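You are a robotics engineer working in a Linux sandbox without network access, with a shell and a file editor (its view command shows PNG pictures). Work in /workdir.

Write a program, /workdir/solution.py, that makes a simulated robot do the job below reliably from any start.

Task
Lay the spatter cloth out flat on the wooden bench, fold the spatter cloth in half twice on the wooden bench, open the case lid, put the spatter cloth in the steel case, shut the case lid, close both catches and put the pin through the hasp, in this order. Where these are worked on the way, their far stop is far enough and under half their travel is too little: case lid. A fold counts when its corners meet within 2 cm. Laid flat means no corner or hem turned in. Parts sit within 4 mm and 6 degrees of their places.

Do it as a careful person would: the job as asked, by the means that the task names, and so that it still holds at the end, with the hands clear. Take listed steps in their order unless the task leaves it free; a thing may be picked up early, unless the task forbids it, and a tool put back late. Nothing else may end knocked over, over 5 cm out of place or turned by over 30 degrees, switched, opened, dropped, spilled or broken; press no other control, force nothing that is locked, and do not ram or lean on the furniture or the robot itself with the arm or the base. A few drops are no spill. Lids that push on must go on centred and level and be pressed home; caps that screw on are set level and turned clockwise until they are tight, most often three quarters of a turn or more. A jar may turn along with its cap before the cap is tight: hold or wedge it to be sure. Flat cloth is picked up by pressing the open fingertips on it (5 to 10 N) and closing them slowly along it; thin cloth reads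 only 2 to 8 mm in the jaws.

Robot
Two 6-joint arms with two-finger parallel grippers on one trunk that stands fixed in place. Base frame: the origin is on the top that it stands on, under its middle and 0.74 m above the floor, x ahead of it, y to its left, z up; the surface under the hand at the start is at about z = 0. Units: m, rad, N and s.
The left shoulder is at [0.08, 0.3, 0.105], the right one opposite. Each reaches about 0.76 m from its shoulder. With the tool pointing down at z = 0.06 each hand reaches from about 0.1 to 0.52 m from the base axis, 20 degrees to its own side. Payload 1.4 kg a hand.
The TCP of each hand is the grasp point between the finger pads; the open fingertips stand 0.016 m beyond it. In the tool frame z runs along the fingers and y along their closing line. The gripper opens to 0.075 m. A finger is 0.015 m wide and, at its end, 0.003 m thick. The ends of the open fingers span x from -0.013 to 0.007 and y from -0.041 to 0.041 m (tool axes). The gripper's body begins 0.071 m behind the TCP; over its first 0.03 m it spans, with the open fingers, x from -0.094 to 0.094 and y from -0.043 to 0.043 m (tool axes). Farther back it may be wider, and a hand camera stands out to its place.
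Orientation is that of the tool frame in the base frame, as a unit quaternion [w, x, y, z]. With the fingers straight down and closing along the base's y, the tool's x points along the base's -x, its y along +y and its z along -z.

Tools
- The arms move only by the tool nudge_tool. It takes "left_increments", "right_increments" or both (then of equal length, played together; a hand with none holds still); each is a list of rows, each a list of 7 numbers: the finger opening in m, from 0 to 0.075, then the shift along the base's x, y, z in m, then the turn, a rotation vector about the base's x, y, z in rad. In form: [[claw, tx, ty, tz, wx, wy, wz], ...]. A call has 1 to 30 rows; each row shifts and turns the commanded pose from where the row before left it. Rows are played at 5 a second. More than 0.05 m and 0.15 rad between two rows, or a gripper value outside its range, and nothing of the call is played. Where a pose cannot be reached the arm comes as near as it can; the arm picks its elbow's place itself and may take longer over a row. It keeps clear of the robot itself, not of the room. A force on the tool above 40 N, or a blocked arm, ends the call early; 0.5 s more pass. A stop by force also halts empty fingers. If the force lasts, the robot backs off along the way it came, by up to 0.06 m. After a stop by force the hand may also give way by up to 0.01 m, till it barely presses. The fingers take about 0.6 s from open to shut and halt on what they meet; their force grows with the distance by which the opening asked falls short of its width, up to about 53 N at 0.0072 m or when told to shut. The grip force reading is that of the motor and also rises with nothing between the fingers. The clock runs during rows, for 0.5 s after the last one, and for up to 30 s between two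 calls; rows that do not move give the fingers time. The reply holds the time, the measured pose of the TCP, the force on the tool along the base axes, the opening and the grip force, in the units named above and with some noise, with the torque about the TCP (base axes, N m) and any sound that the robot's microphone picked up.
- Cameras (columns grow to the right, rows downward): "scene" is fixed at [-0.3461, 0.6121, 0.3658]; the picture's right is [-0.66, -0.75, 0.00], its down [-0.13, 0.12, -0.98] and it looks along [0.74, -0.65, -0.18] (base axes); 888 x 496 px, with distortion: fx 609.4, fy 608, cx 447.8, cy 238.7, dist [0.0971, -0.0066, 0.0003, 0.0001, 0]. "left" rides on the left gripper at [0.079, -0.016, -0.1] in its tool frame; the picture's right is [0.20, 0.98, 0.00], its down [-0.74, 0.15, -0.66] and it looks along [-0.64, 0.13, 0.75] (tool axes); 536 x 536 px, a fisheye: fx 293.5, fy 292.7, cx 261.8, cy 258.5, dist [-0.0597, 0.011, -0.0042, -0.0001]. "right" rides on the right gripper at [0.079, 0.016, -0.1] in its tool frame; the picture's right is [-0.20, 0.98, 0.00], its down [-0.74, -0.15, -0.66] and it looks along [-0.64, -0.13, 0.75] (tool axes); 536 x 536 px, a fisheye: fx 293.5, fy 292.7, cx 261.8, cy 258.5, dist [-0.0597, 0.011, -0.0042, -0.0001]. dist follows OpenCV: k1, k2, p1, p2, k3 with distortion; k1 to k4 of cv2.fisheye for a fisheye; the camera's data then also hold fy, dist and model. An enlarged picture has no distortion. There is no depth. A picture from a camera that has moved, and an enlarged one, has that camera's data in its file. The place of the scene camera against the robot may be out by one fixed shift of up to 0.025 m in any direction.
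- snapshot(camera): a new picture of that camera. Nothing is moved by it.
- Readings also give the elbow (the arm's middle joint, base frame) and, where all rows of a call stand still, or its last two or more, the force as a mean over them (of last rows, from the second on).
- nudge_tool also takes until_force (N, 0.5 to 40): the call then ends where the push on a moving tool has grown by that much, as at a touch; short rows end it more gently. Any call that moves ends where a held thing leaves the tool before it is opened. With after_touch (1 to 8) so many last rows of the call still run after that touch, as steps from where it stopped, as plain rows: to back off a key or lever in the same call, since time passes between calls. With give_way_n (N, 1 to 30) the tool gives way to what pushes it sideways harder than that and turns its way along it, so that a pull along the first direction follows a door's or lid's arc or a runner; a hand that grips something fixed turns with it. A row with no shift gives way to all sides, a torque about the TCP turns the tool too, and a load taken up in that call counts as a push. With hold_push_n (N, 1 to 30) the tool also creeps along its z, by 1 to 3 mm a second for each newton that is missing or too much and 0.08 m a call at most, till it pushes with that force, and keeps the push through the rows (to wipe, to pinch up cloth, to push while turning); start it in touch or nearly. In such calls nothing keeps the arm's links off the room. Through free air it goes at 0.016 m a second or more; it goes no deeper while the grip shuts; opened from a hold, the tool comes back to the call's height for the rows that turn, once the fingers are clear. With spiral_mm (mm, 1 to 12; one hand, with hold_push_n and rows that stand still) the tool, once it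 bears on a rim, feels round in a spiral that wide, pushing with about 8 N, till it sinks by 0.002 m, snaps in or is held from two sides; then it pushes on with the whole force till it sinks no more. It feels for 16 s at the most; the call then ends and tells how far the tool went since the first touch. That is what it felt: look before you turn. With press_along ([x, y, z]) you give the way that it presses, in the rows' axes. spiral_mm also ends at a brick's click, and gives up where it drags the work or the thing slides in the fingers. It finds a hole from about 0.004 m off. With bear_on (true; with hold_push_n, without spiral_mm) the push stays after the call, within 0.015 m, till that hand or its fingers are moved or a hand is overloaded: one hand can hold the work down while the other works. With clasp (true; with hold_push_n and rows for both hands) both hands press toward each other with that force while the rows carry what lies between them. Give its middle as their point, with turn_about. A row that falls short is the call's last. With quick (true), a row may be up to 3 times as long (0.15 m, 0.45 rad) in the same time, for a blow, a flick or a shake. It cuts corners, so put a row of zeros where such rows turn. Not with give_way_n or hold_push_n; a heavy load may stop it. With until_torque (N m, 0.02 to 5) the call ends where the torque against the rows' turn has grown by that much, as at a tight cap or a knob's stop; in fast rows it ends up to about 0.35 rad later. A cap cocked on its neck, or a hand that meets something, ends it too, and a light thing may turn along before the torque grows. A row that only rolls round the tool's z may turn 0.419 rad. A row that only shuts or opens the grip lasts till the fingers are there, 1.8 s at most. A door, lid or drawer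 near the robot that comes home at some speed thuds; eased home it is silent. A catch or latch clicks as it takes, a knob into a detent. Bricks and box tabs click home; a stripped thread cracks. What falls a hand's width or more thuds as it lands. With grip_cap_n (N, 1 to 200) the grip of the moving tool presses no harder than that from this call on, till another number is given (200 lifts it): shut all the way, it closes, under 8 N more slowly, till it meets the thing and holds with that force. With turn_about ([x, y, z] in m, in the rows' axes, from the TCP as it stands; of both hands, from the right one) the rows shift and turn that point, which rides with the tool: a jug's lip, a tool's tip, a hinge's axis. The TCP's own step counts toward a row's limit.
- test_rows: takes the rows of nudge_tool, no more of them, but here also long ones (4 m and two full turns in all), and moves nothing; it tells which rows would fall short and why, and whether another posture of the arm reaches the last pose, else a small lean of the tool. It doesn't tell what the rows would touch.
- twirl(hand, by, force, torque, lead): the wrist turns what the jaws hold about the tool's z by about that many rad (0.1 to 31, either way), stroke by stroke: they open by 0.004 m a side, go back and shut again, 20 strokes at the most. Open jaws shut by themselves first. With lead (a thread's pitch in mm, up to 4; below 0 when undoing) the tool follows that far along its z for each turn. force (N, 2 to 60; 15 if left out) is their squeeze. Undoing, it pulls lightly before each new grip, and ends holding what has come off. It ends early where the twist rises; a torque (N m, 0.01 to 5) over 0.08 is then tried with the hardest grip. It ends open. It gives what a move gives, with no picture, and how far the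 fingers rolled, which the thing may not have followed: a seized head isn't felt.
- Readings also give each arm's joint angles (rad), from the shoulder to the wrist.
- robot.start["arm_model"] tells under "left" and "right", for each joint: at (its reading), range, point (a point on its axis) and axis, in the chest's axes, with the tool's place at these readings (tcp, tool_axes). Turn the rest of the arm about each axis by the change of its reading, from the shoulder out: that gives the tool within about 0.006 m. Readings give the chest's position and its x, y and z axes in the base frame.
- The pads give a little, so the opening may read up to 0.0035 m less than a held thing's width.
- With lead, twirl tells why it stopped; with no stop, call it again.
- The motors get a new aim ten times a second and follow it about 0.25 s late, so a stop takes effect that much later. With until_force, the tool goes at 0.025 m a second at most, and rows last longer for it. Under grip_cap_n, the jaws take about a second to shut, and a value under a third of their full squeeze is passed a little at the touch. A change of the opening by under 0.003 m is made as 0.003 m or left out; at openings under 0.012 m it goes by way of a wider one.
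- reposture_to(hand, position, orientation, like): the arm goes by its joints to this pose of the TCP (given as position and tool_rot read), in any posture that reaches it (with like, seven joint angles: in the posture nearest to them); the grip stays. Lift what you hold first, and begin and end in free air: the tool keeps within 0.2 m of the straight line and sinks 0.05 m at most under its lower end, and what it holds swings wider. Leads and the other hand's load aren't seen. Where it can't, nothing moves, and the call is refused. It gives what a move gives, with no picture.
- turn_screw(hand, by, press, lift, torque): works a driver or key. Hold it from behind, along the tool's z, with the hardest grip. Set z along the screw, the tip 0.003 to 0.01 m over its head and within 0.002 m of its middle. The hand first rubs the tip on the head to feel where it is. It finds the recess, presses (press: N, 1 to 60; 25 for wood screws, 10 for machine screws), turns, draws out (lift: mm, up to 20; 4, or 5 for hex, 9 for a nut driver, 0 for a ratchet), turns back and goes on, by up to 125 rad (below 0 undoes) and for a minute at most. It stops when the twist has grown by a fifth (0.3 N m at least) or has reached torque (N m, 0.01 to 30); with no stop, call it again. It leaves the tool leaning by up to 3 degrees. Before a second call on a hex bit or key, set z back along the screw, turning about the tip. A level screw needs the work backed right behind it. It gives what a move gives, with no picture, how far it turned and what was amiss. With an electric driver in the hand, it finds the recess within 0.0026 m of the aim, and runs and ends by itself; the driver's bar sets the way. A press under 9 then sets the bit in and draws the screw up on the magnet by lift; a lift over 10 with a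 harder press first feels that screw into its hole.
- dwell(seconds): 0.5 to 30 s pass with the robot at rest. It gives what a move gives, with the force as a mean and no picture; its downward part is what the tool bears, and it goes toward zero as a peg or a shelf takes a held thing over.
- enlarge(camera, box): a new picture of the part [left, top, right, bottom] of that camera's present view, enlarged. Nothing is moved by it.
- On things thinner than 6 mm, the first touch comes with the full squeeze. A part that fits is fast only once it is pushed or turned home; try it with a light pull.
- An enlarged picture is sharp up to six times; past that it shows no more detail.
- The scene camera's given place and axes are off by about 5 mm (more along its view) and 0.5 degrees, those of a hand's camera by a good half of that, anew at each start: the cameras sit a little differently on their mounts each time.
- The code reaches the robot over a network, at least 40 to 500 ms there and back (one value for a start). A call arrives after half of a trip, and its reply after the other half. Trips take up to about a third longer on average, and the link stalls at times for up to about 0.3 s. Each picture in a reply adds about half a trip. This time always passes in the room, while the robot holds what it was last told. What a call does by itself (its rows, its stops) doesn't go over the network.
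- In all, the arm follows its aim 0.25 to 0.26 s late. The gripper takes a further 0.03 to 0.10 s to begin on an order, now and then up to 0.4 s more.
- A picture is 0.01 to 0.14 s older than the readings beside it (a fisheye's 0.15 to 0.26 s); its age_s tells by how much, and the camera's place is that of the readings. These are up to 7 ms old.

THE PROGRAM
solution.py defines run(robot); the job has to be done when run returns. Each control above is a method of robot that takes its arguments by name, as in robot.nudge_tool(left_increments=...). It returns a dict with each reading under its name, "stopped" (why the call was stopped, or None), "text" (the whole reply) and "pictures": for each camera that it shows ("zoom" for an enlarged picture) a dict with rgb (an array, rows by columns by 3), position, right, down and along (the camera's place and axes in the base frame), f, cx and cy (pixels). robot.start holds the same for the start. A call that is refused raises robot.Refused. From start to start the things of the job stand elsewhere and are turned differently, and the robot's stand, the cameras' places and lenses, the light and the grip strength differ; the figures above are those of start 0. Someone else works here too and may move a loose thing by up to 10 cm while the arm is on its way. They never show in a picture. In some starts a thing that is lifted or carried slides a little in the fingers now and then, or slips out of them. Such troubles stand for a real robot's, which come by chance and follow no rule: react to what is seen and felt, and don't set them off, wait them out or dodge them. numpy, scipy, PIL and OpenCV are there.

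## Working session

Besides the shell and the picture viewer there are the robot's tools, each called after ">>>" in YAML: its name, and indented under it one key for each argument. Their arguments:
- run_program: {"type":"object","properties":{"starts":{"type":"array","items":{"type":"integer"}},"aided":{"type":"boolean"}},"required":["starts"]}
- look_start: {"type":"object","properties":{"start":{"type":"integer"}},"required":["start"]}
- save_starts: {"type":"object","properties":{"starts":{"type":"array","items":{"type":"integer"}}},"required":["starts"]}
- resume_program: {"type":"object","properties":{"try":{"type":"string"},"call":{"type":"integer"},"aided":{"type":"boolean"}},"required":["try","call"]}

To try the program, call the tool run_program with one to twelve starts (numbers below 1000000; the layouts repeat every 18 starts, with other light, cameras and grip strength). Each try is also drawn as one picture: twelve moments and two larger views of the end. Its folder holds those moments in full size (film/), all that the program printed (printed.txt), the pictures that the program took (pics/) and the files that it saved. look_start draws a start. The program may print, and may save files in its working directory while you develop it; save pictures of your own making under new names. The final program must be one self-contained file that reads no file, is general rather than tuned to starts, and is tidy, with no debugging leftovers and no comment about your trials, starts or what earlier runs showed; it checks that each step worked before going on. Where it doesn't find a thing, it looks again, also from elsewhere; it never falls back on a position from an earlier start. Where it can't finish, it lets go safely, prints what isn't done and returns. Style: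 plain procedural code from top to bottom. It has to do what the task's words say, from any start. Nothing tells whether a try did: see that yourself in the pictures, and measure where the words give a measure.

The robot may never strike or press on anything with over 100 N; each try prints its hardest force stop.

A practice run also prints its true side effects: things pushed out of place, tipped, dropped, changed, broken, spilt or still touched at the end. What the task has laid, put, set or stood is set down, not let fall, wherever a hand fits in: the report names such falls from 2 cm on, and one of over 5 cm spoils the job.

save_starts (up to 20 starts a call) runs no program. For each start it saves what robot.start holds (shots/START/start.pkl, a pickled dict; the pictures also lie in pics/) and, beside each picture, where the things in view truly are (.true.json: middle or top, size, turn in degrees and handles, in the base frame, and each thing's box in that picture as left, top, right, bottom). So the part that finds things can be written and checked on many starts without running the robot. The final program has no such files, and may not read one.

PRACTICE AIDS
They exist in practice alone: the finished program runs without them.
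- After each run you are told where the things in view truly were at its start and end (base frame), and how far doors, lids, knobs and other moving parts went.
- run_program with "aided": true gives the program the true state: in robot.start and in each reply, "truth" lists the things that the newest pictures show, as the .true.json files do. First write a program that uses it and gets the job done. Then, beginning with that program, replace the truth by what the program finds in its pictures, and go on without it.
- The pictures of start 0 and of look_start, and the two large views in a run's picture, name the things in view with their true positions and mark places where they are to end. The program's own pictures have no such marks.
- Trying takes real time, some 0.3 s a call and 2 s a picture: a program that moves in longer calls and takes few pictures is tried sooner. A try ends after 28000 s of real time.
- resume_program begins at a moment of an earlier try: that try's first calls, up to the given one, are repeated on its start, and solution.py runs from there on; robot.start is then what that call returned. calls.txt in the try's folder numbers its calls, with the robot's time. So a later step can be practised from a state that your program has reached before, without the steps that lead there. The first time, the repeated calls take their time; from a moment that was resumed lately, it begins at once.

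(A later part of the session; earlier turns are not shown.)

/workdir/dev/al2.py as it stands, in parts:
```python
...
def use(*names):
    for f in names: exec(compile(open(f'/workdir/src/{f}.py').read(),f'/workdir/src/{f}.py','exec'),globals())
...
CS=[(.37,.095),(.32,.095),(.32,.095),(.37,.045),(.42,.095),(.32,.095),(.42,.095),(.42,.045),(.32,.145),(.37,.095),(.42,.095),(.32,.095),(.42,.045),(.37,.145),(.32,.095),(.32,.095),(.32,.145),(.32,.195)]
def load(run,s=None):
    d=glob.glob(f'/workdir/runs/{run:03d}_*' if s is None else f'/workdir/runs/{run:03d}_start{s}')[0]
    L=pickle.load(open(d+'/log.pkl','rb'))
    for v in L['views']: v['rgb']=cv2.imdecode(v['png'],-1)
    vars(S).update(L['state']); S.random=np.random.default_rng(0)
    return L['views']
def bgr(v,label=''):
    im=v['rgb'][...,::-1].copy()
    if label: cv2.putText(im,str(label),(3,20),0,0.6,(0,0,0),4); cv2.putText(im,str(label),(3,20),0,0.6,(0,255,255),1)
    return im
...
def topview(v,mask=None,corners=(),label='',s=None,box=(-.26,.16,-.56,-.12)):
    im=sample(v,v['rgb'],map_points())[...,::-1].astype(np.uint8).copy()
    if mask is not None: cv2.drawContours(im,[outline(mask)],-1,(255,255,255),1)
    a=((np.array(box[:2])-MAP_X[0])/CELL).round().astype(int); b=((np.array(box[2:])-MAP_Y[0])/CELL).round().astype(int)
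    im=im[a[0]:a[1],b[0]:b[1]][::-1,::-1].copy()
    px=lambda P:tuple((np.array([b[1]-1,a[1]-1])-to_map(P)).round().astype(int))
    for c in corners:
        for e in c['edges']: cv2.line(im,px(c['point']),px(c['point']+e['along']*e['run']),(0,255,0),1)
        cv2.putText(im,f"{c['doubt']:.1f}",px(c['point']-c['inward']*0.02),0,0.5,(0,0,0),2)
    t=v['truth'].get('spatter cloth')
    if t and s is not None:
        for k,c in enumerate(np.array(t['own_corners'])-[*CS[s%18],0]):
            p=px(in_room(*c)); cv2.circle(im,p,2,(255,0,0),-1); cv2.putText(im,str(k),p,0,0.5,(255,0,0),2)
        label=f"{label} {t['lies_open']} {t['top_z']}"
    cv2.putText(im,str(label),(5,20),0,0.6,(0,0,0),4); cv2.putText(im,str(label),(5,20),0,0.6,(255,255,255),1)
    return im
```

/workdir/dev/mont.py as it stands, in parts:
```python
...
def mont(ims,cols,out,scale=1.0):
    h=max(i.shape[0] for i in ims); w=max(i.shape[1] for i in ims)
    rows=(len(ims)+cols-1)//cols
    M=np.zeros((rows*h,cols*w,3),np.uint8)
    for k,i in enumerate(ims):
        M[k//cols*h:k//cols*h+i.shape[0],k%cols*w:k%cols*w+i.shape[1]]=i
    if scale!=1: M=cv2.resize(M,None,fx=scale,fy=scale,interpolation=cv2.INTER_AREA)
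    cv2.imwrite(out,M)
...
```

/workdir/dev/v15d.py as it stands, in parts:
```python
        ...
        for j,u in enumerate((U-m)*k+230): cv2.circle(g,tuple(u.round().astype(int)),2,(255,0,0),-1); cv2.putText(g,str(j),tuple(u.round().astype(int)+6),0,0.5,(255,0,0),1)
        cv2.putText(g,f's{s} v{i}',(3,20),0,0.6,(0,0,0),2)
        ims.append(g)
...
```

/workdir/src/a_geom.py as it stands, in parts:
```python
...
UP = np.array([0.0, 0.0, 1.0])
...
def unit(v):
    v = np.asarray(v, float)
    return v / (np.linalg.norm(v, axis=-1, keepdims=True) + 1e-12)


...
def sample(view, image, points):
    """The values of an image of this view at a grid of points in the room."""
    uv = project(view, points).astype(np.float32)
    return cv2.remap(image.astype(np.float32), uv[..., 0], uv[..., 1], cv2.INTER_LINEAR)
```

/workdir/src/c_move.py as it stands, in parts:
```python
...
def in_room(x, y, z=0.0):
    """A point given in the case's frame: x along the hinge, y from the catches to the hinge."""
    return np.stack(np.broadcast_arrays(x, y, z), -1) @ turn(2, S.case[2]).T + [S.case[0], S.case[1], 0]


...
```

View /workdir/dev/a.png

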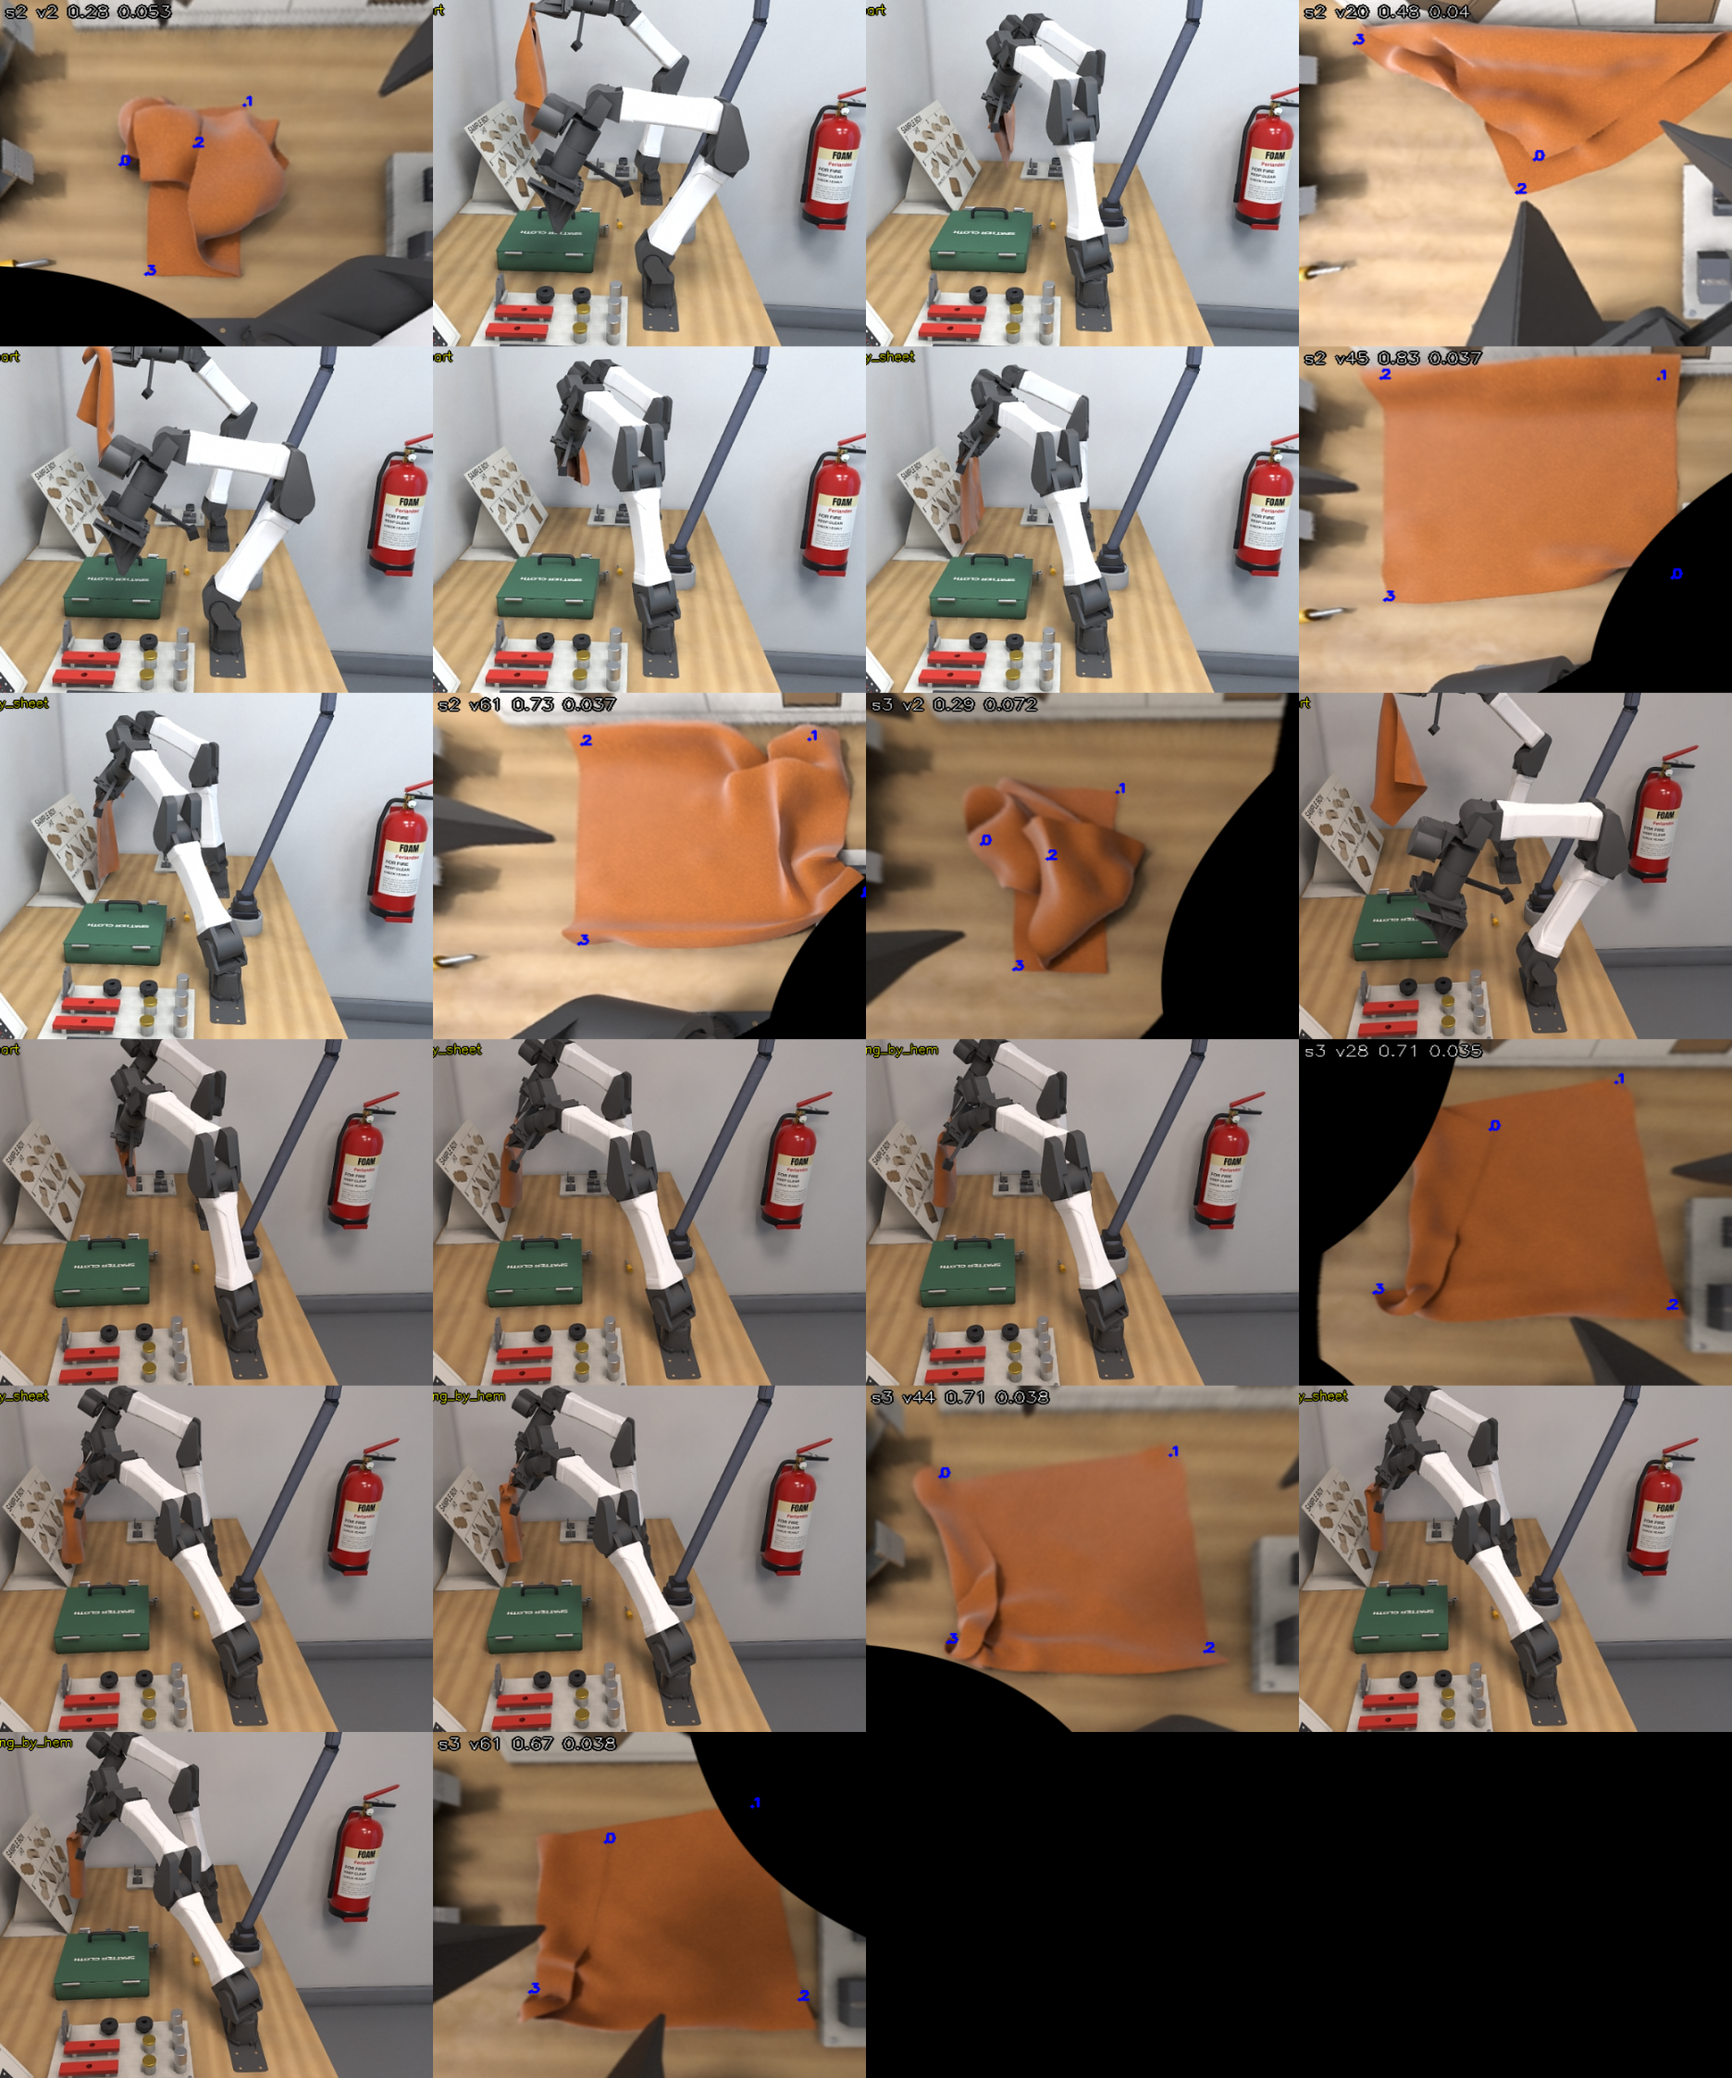

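```bash
cd /workdir; cat > dev/vv.py <<'E'
exec(open('/workdir/dev/al2.py').read()); use('b_calib','c_move','d_hold','e_see')
# vv.py RUN START i j k ...   (or 'list')
run,s=int(sys.argv[1]),int(sys.argv[2]); V=load(run,s)
if sys.argv[3]=='list':
    print(' '.join(f"{i}:{v.get('hand','S')[0]}:{v['where'][-1] if v['where'][-1] not in ('look_over','<listcomp>') else v['where'][-2]}" for i,v in enumerate(V)))
else:
    ims=[]
    for i in map(int,sys.argv[3:]):
        v=V[i]; im=bgr(v,f"{i} {v.get('hand','')} {v['where'][-1]}")
        ims.append(cv2.resize(im[:420] if 'hand' in v else im[:,200:820],(536,420)))
    mont(ims,min(4,len(ims)),'/workdir/dev/a.png',1.0 if len(ims)<=3 else 0.9)
E
python3 dev/vv.py 16 3 list; cat dev/mont.py
```

```text
0:r:survey 1:r:survey 2:r:survey 3:r:take 4:r:pinch 5:r:pinch 6:S:take_lowest 7:l:take_lowest 8:l:take_lowest 9:l:take_lowest 10:l:take_lowest 11:l:take_lowest 12:S:lay_triangle 13:r:take_tip 14:r:take_tip 15:r:take 16:r:pinch 17:r:pinch 18:S:hang_by_hem 19:S:shake 20:l:lay_sheet 21:r:lay_sheet 22:l:lay_sheet 23:r:lay_sheet 24:r:survey 25:r:survey 26:r:survey 27:r:survey 28:r:survey 29:r:take 30:r:pinch 31:r:pinch 32:l:take 33:l:pinch 34:l:pinch 35:S:hang_by_hem 36:S:shake 37:l:lay_sheet 38:r:lay_sheet 39:l:lay_sheet 40:r:lay_sheet 41:r:survey 42:r:survey 43:r:survey 44:r:survey 45:r:take 46:r:pinch 47:r:pinch 48:l:take 49:l:pinch 50:l:pinch 51:S:hang_by_hem 52:S:shake 53:l:lay_sheet 54:r:lay_sheet 55:l:lay_sheet 56:r:lay_sheet 57:r:survey 58:r:survey 59:r:survey 60:r:survey 61:r:survey
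import sys,cv2,numpy as np
def mont(ims,cols,out,scale=1.0):
    h=max(i.shape[0] for i in ims); w=max(i.shape[1] for i in ims)
    rows=(len(ims)+cols-1)//cols
    M=np.zeros((rows*h,cols*w,3),np.uint8)
    for k,i in enumerate(ims):
        M[k//cols*h:k//cols*h+i.shape[0],k%cols*w:k%cols*w+i.shape[1]]=i
    if scale!=1: M=cv2.resize(M,None,fx=scale,fy=scale,interpolation=cv2.INTER_AREA)
    cv2.imwrite(out,M)
if __name__=='__main__':
    out=sys.argv[1]; cols=int(sys.argv[2]); sc=float(sys.argv[3])
    ims=[]
    for f in sys.argv[4:]:
        i=cv2.imread(f); 
        cv2.putText(i,f[-34:],(3,18),0,0.55,(0,0,0),3); cv2.putText(i,f[-34:],(3,18),0,0.55,(0,255,255),1); ims.append(i)
    mont(ims,cols,out,sc)
```

```bash
cd /workdir; python3 dev/vv.py 16 3 10 11 13 14 20 22 24 25 32 33 34 37 39 48 49 50
```

```text
(no output)
```

View /workdir/dev/a.png

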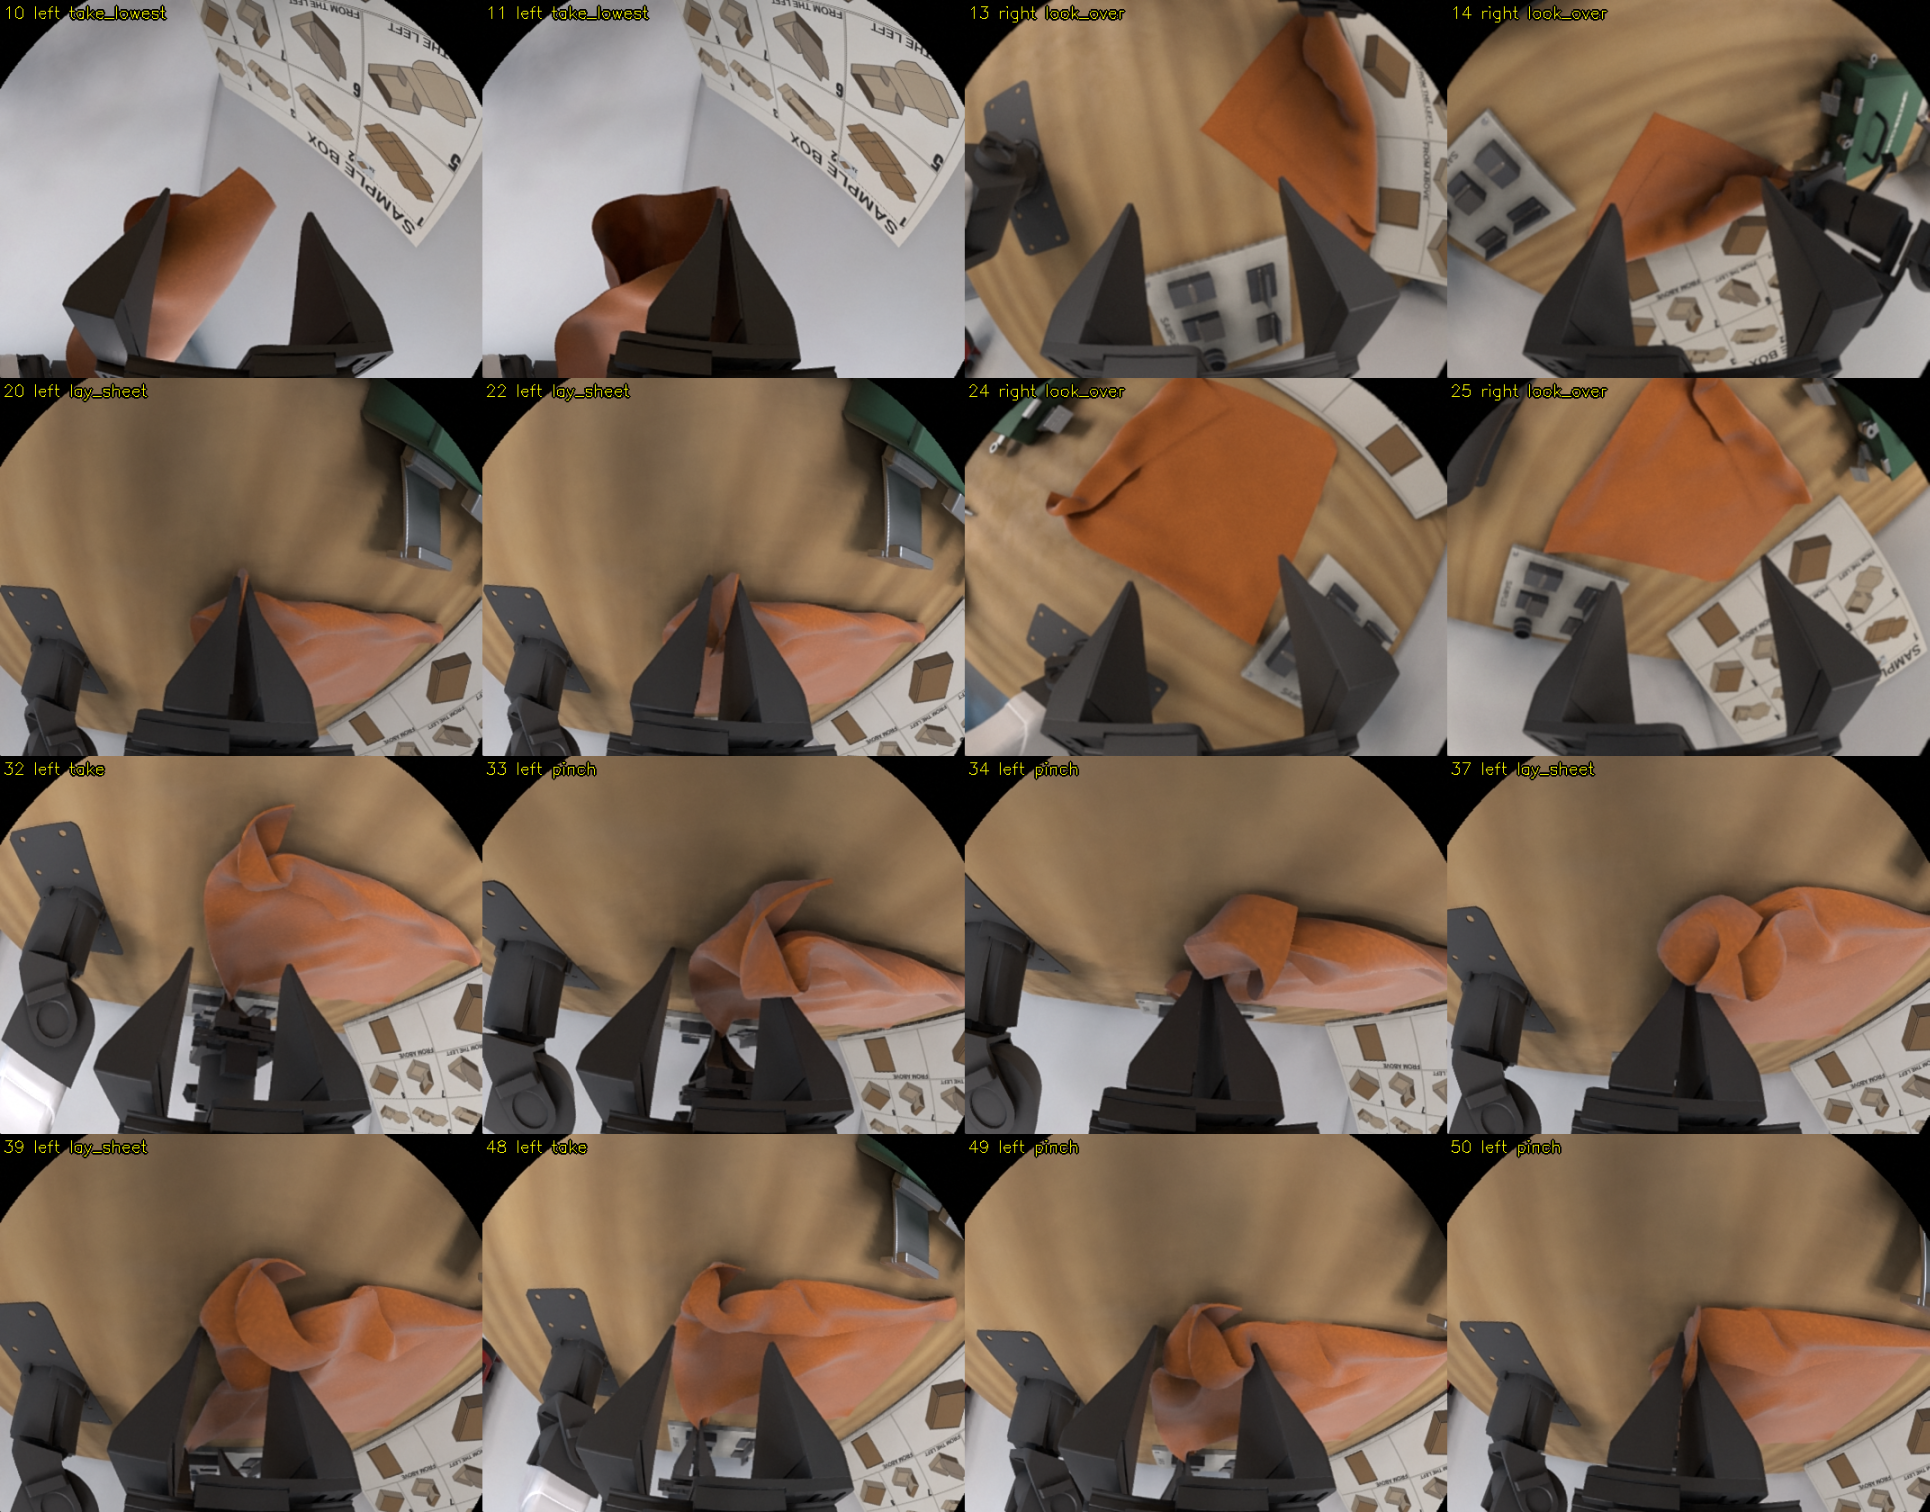

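```bash
cd /workdir; cat > dev/v16.py <<'E'
exec(open('/workdir/dev/al2.py').read()); use('b_calib','c_move','d_hold','e_see')
run=int(sys.argv[1]); ims=[]
def upright(v,centre,half=(.16,.24),px=0.0012):
    way=unit((centre-v['eye'])*[1,1,0]); r=np.cross(way,UP)
    P=centre+np.arange(-half[0],half[0],px)[None,:,None]*r+np.arange(half[1],-half[1],-px)[:,None,None]*UP
    im=sample(v,v['rgb'],P)[...,::-1].astype(np.uint8).copy()
    def to(p):
        d=p-v['eye']; X=v['eye']+d*((centre-v['eye'])@way)/(d@way)
        return int(((X-centre)@r+half[0])/px),int((half[1]-(X-centre)[2])/px)
    return im,to
for s in map(int,sys.argv[2:]):
    V=load(run,s); n=0
    for i,v in enumerate(V):
        if 'take_lowest' in v['where'] and v['where'][-1]=='look_over' and n<(4 if s in(4,17,8) else 2):
            c=np.array(v['truth']['spatter cloth']['own_corners'])-[*CS[s%18],0]; c=in_room(*c.T)
            im,to=upright(v,np.r_[c[:,:2].mean(0),0.38])
            for k,p in enumerate(c): cv2.circle(im,to(p),2,(255,0,0),-1); cv2.putText(im,str(k),to(p),0,0.5,(255,0,0),2)
            cv2.putText(im,f's{s} v{i}',(3,15),0,0.5,(0,0,0),2)
            ims.append(im); n+=1
mont(ims,7,'/workdir/dev/a.png',1.0)
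E
python3 dev/v16.py 16 1 2 3 4 7 8 9 17
```

```text
(no output)
```

View /workdir/dev/a.png

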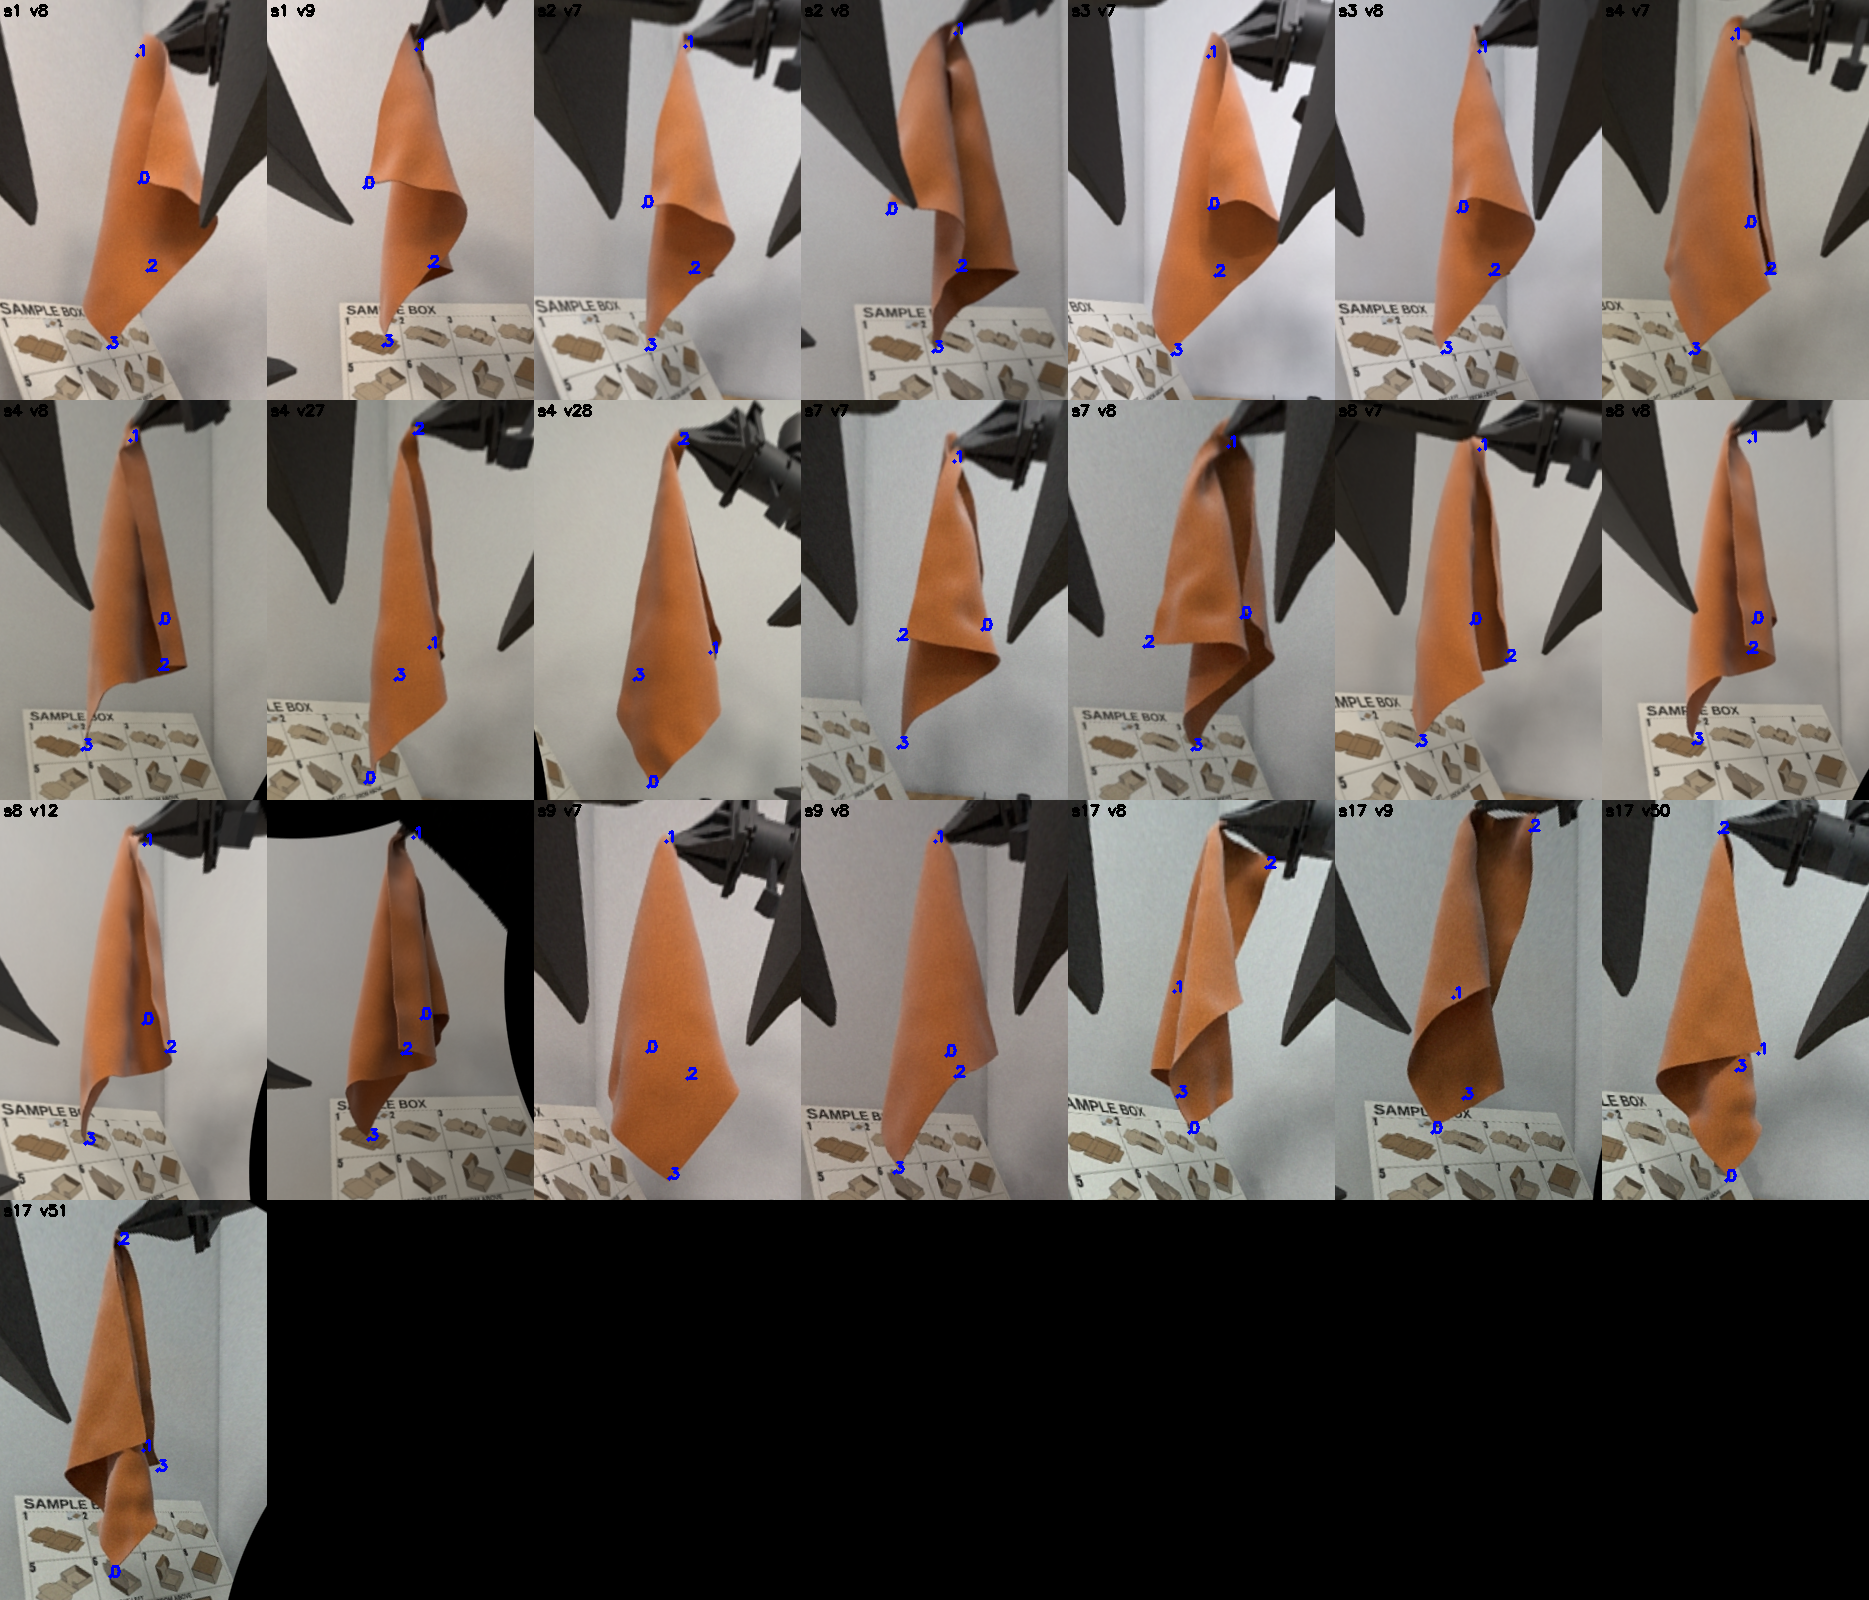

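```bash
cd /workdir; cat > dev/v17.py <<'E'
exec(open('/workdir/dev/al2.py').read()); use('b_calib','c_move','d_hold','e_see')
ims=[]
for s in (1,2,3,4,7,8,9,17):
    V=load(16,s)
    for i in (0,1):
        v=V[i]
        ims.append(cv2.resize(topview(v,label=f's{s} v{i}',s=s,box=(-.22,.10,-.47,-.17)),None,fx=1.5,fy=1.5))
mont(ims,4,'/workdir/dev/a.png',1.0)
E
python3 dev/v17.py; python3 - <<'E'
import json,glob,numpy as np
np.set_printoptions(suppress=True,linewidth=200)
CS=[(.37,.095),(.32,.095),(.32,.095),(.37,.045),(.42,.095),(.32,.095),(.42,.095),(.42,.045),(.32,.145),(.37,.095),(.42,.095),(.32,.095),(.42,.045),(.37,.145),(.32,.095),(.32,.095),(.32,.145),(.32,.195)]
for s in range(18):
    for f in sorted(glob.glob(f'/workdir/shots/{s}/pics/*.true.json')):
        t=json.load(open(f)); t=t if isinstance(t,list) else t.get('things',t)
        c=[x for x in t if x['name']=='spatter cloth']
        if c:
            print(s,(np.array(c[0]['own_corners'])-[*CS[s],0]).round(3).tolist())
            if s==0: print(c[0])
            break
E
```

```text
0 [[0.027, -0.192, 0.001], [0.091, -0.335, 0.001], [0.024, -0.247, 0.048], [-0.116, -0.207, 0.001]]
{'name': 'spatter cloth', 'centre': [0.361, -0.178, 0.016], 'corners': [[0.254, -0.112, 0.001], [0.239, -0.186, 0.006], [0.461, -0.24, 0.001], [0.44, -0.113, 0.001]], 'top_z': 0.048, 'own_corners': [[0.397, -0.097, 0.001], [0.461, -0.24, 0.001], [0.394, -0.152, 0.048], [0.254, -0.112, 0.001]], 'lies_open': 0.3}
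1 [[-0.028, -0.282, 0.001], [-0.016, -0.437, 0.001], [-0.069, -0.336, 0.054], [-0.149, -0.254, 0.001]]
2 [[-0.04, -0.243, 0.001], [0.032, -0.369, 0.001], [-0.018, -0.318, 0.034], [-0.173, -0.269, 0.001]]
3 [[-0.024, -0.238, 0.001], [0.039, -0.376, 0.001], [-0.042, -0.305, 0.047], [-0.176, -0.271, 0.001]]
4 [[0.013, -0.222, 0.005], [0.074, -0.363, 0.001], [0.036, -0.317, 0.032], [-0.142, -0.256, 0.001]]
5 [[0.035, -0.225, 0.001], [0.02, -0.373, 0.001], [0.006, -0.318, 0.036], [-0.09, -0.165, 0.001]]
6 [[-0.008, -0.224, 0.001], [0.021, -0.375, 0.001], [-0.014, -0.335, 0.039], [-0.144, -0.196, 0.001]]
7 [[0.026, -0.277, 0.002], [-0.003, -0.428, 0.001], [-0.022, -0.392, 0.066], [-0.107, -0.208, 0.004]]
8 [[-0.011, -0.241, 0.001], [0.053, -0.376, 0.002], [-0.059, -0.274, 0.036], [-0.149, -0.257, 0.001]]
9 [[-0.021, -0.254, 0.001], [0.056, -0.384, 0.001], [-0.042, -0.264, 0.022], [-0.147, -0.266, 0.001]]
10 [[-0.037, -0.243, 0.001], [-0.023, -0.396, 0.001], [-0.046, -0.311, 0.053], [-0.154, -0.216, 0.001]]
11 [[0.022, -0.226, 0.001], [0.086, -0.361, 0.001], [0.024, -0.312, 0.056], [-0.115, -0.225, 0.001]]
12 [[-0.02, -0.272, 0.001], [0.045, -0.418, 0.002], [-0.067, -0.328, 0.035], [-0.152, -0.296, 0.001]]
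13 [[0.025, -0.3, 0.001], [0.054, -0.44, 0.001], [0.011, -0.315, 0.022], [-0.096, -0.28, 0.001]]
14 [[-0.051, -0.291, 0.001], [0.007, -0.431, 0.001], [-0.019, -0.382, 0.027], [-0.183, -0.279, 0.001]]
15 [[0.014, -0.256, 0.001], [0.002, -0.408, 0.001], [-0.013, -0.316, 0.034], [-0.135, -0.222, 0.001]]
16 [[0.008, -0.262, 0.001], [-0.004, -0.411, 0.001], [-0.001, -0.331, 0.047], [-0.122, -0.208, 0.001]]
17 [[0.017, -0.289, 0.001], [0.054, -0.424, 0.001], [0.041, -0.345, 0.062], [-0.117, -0.252, 0.001]]
```

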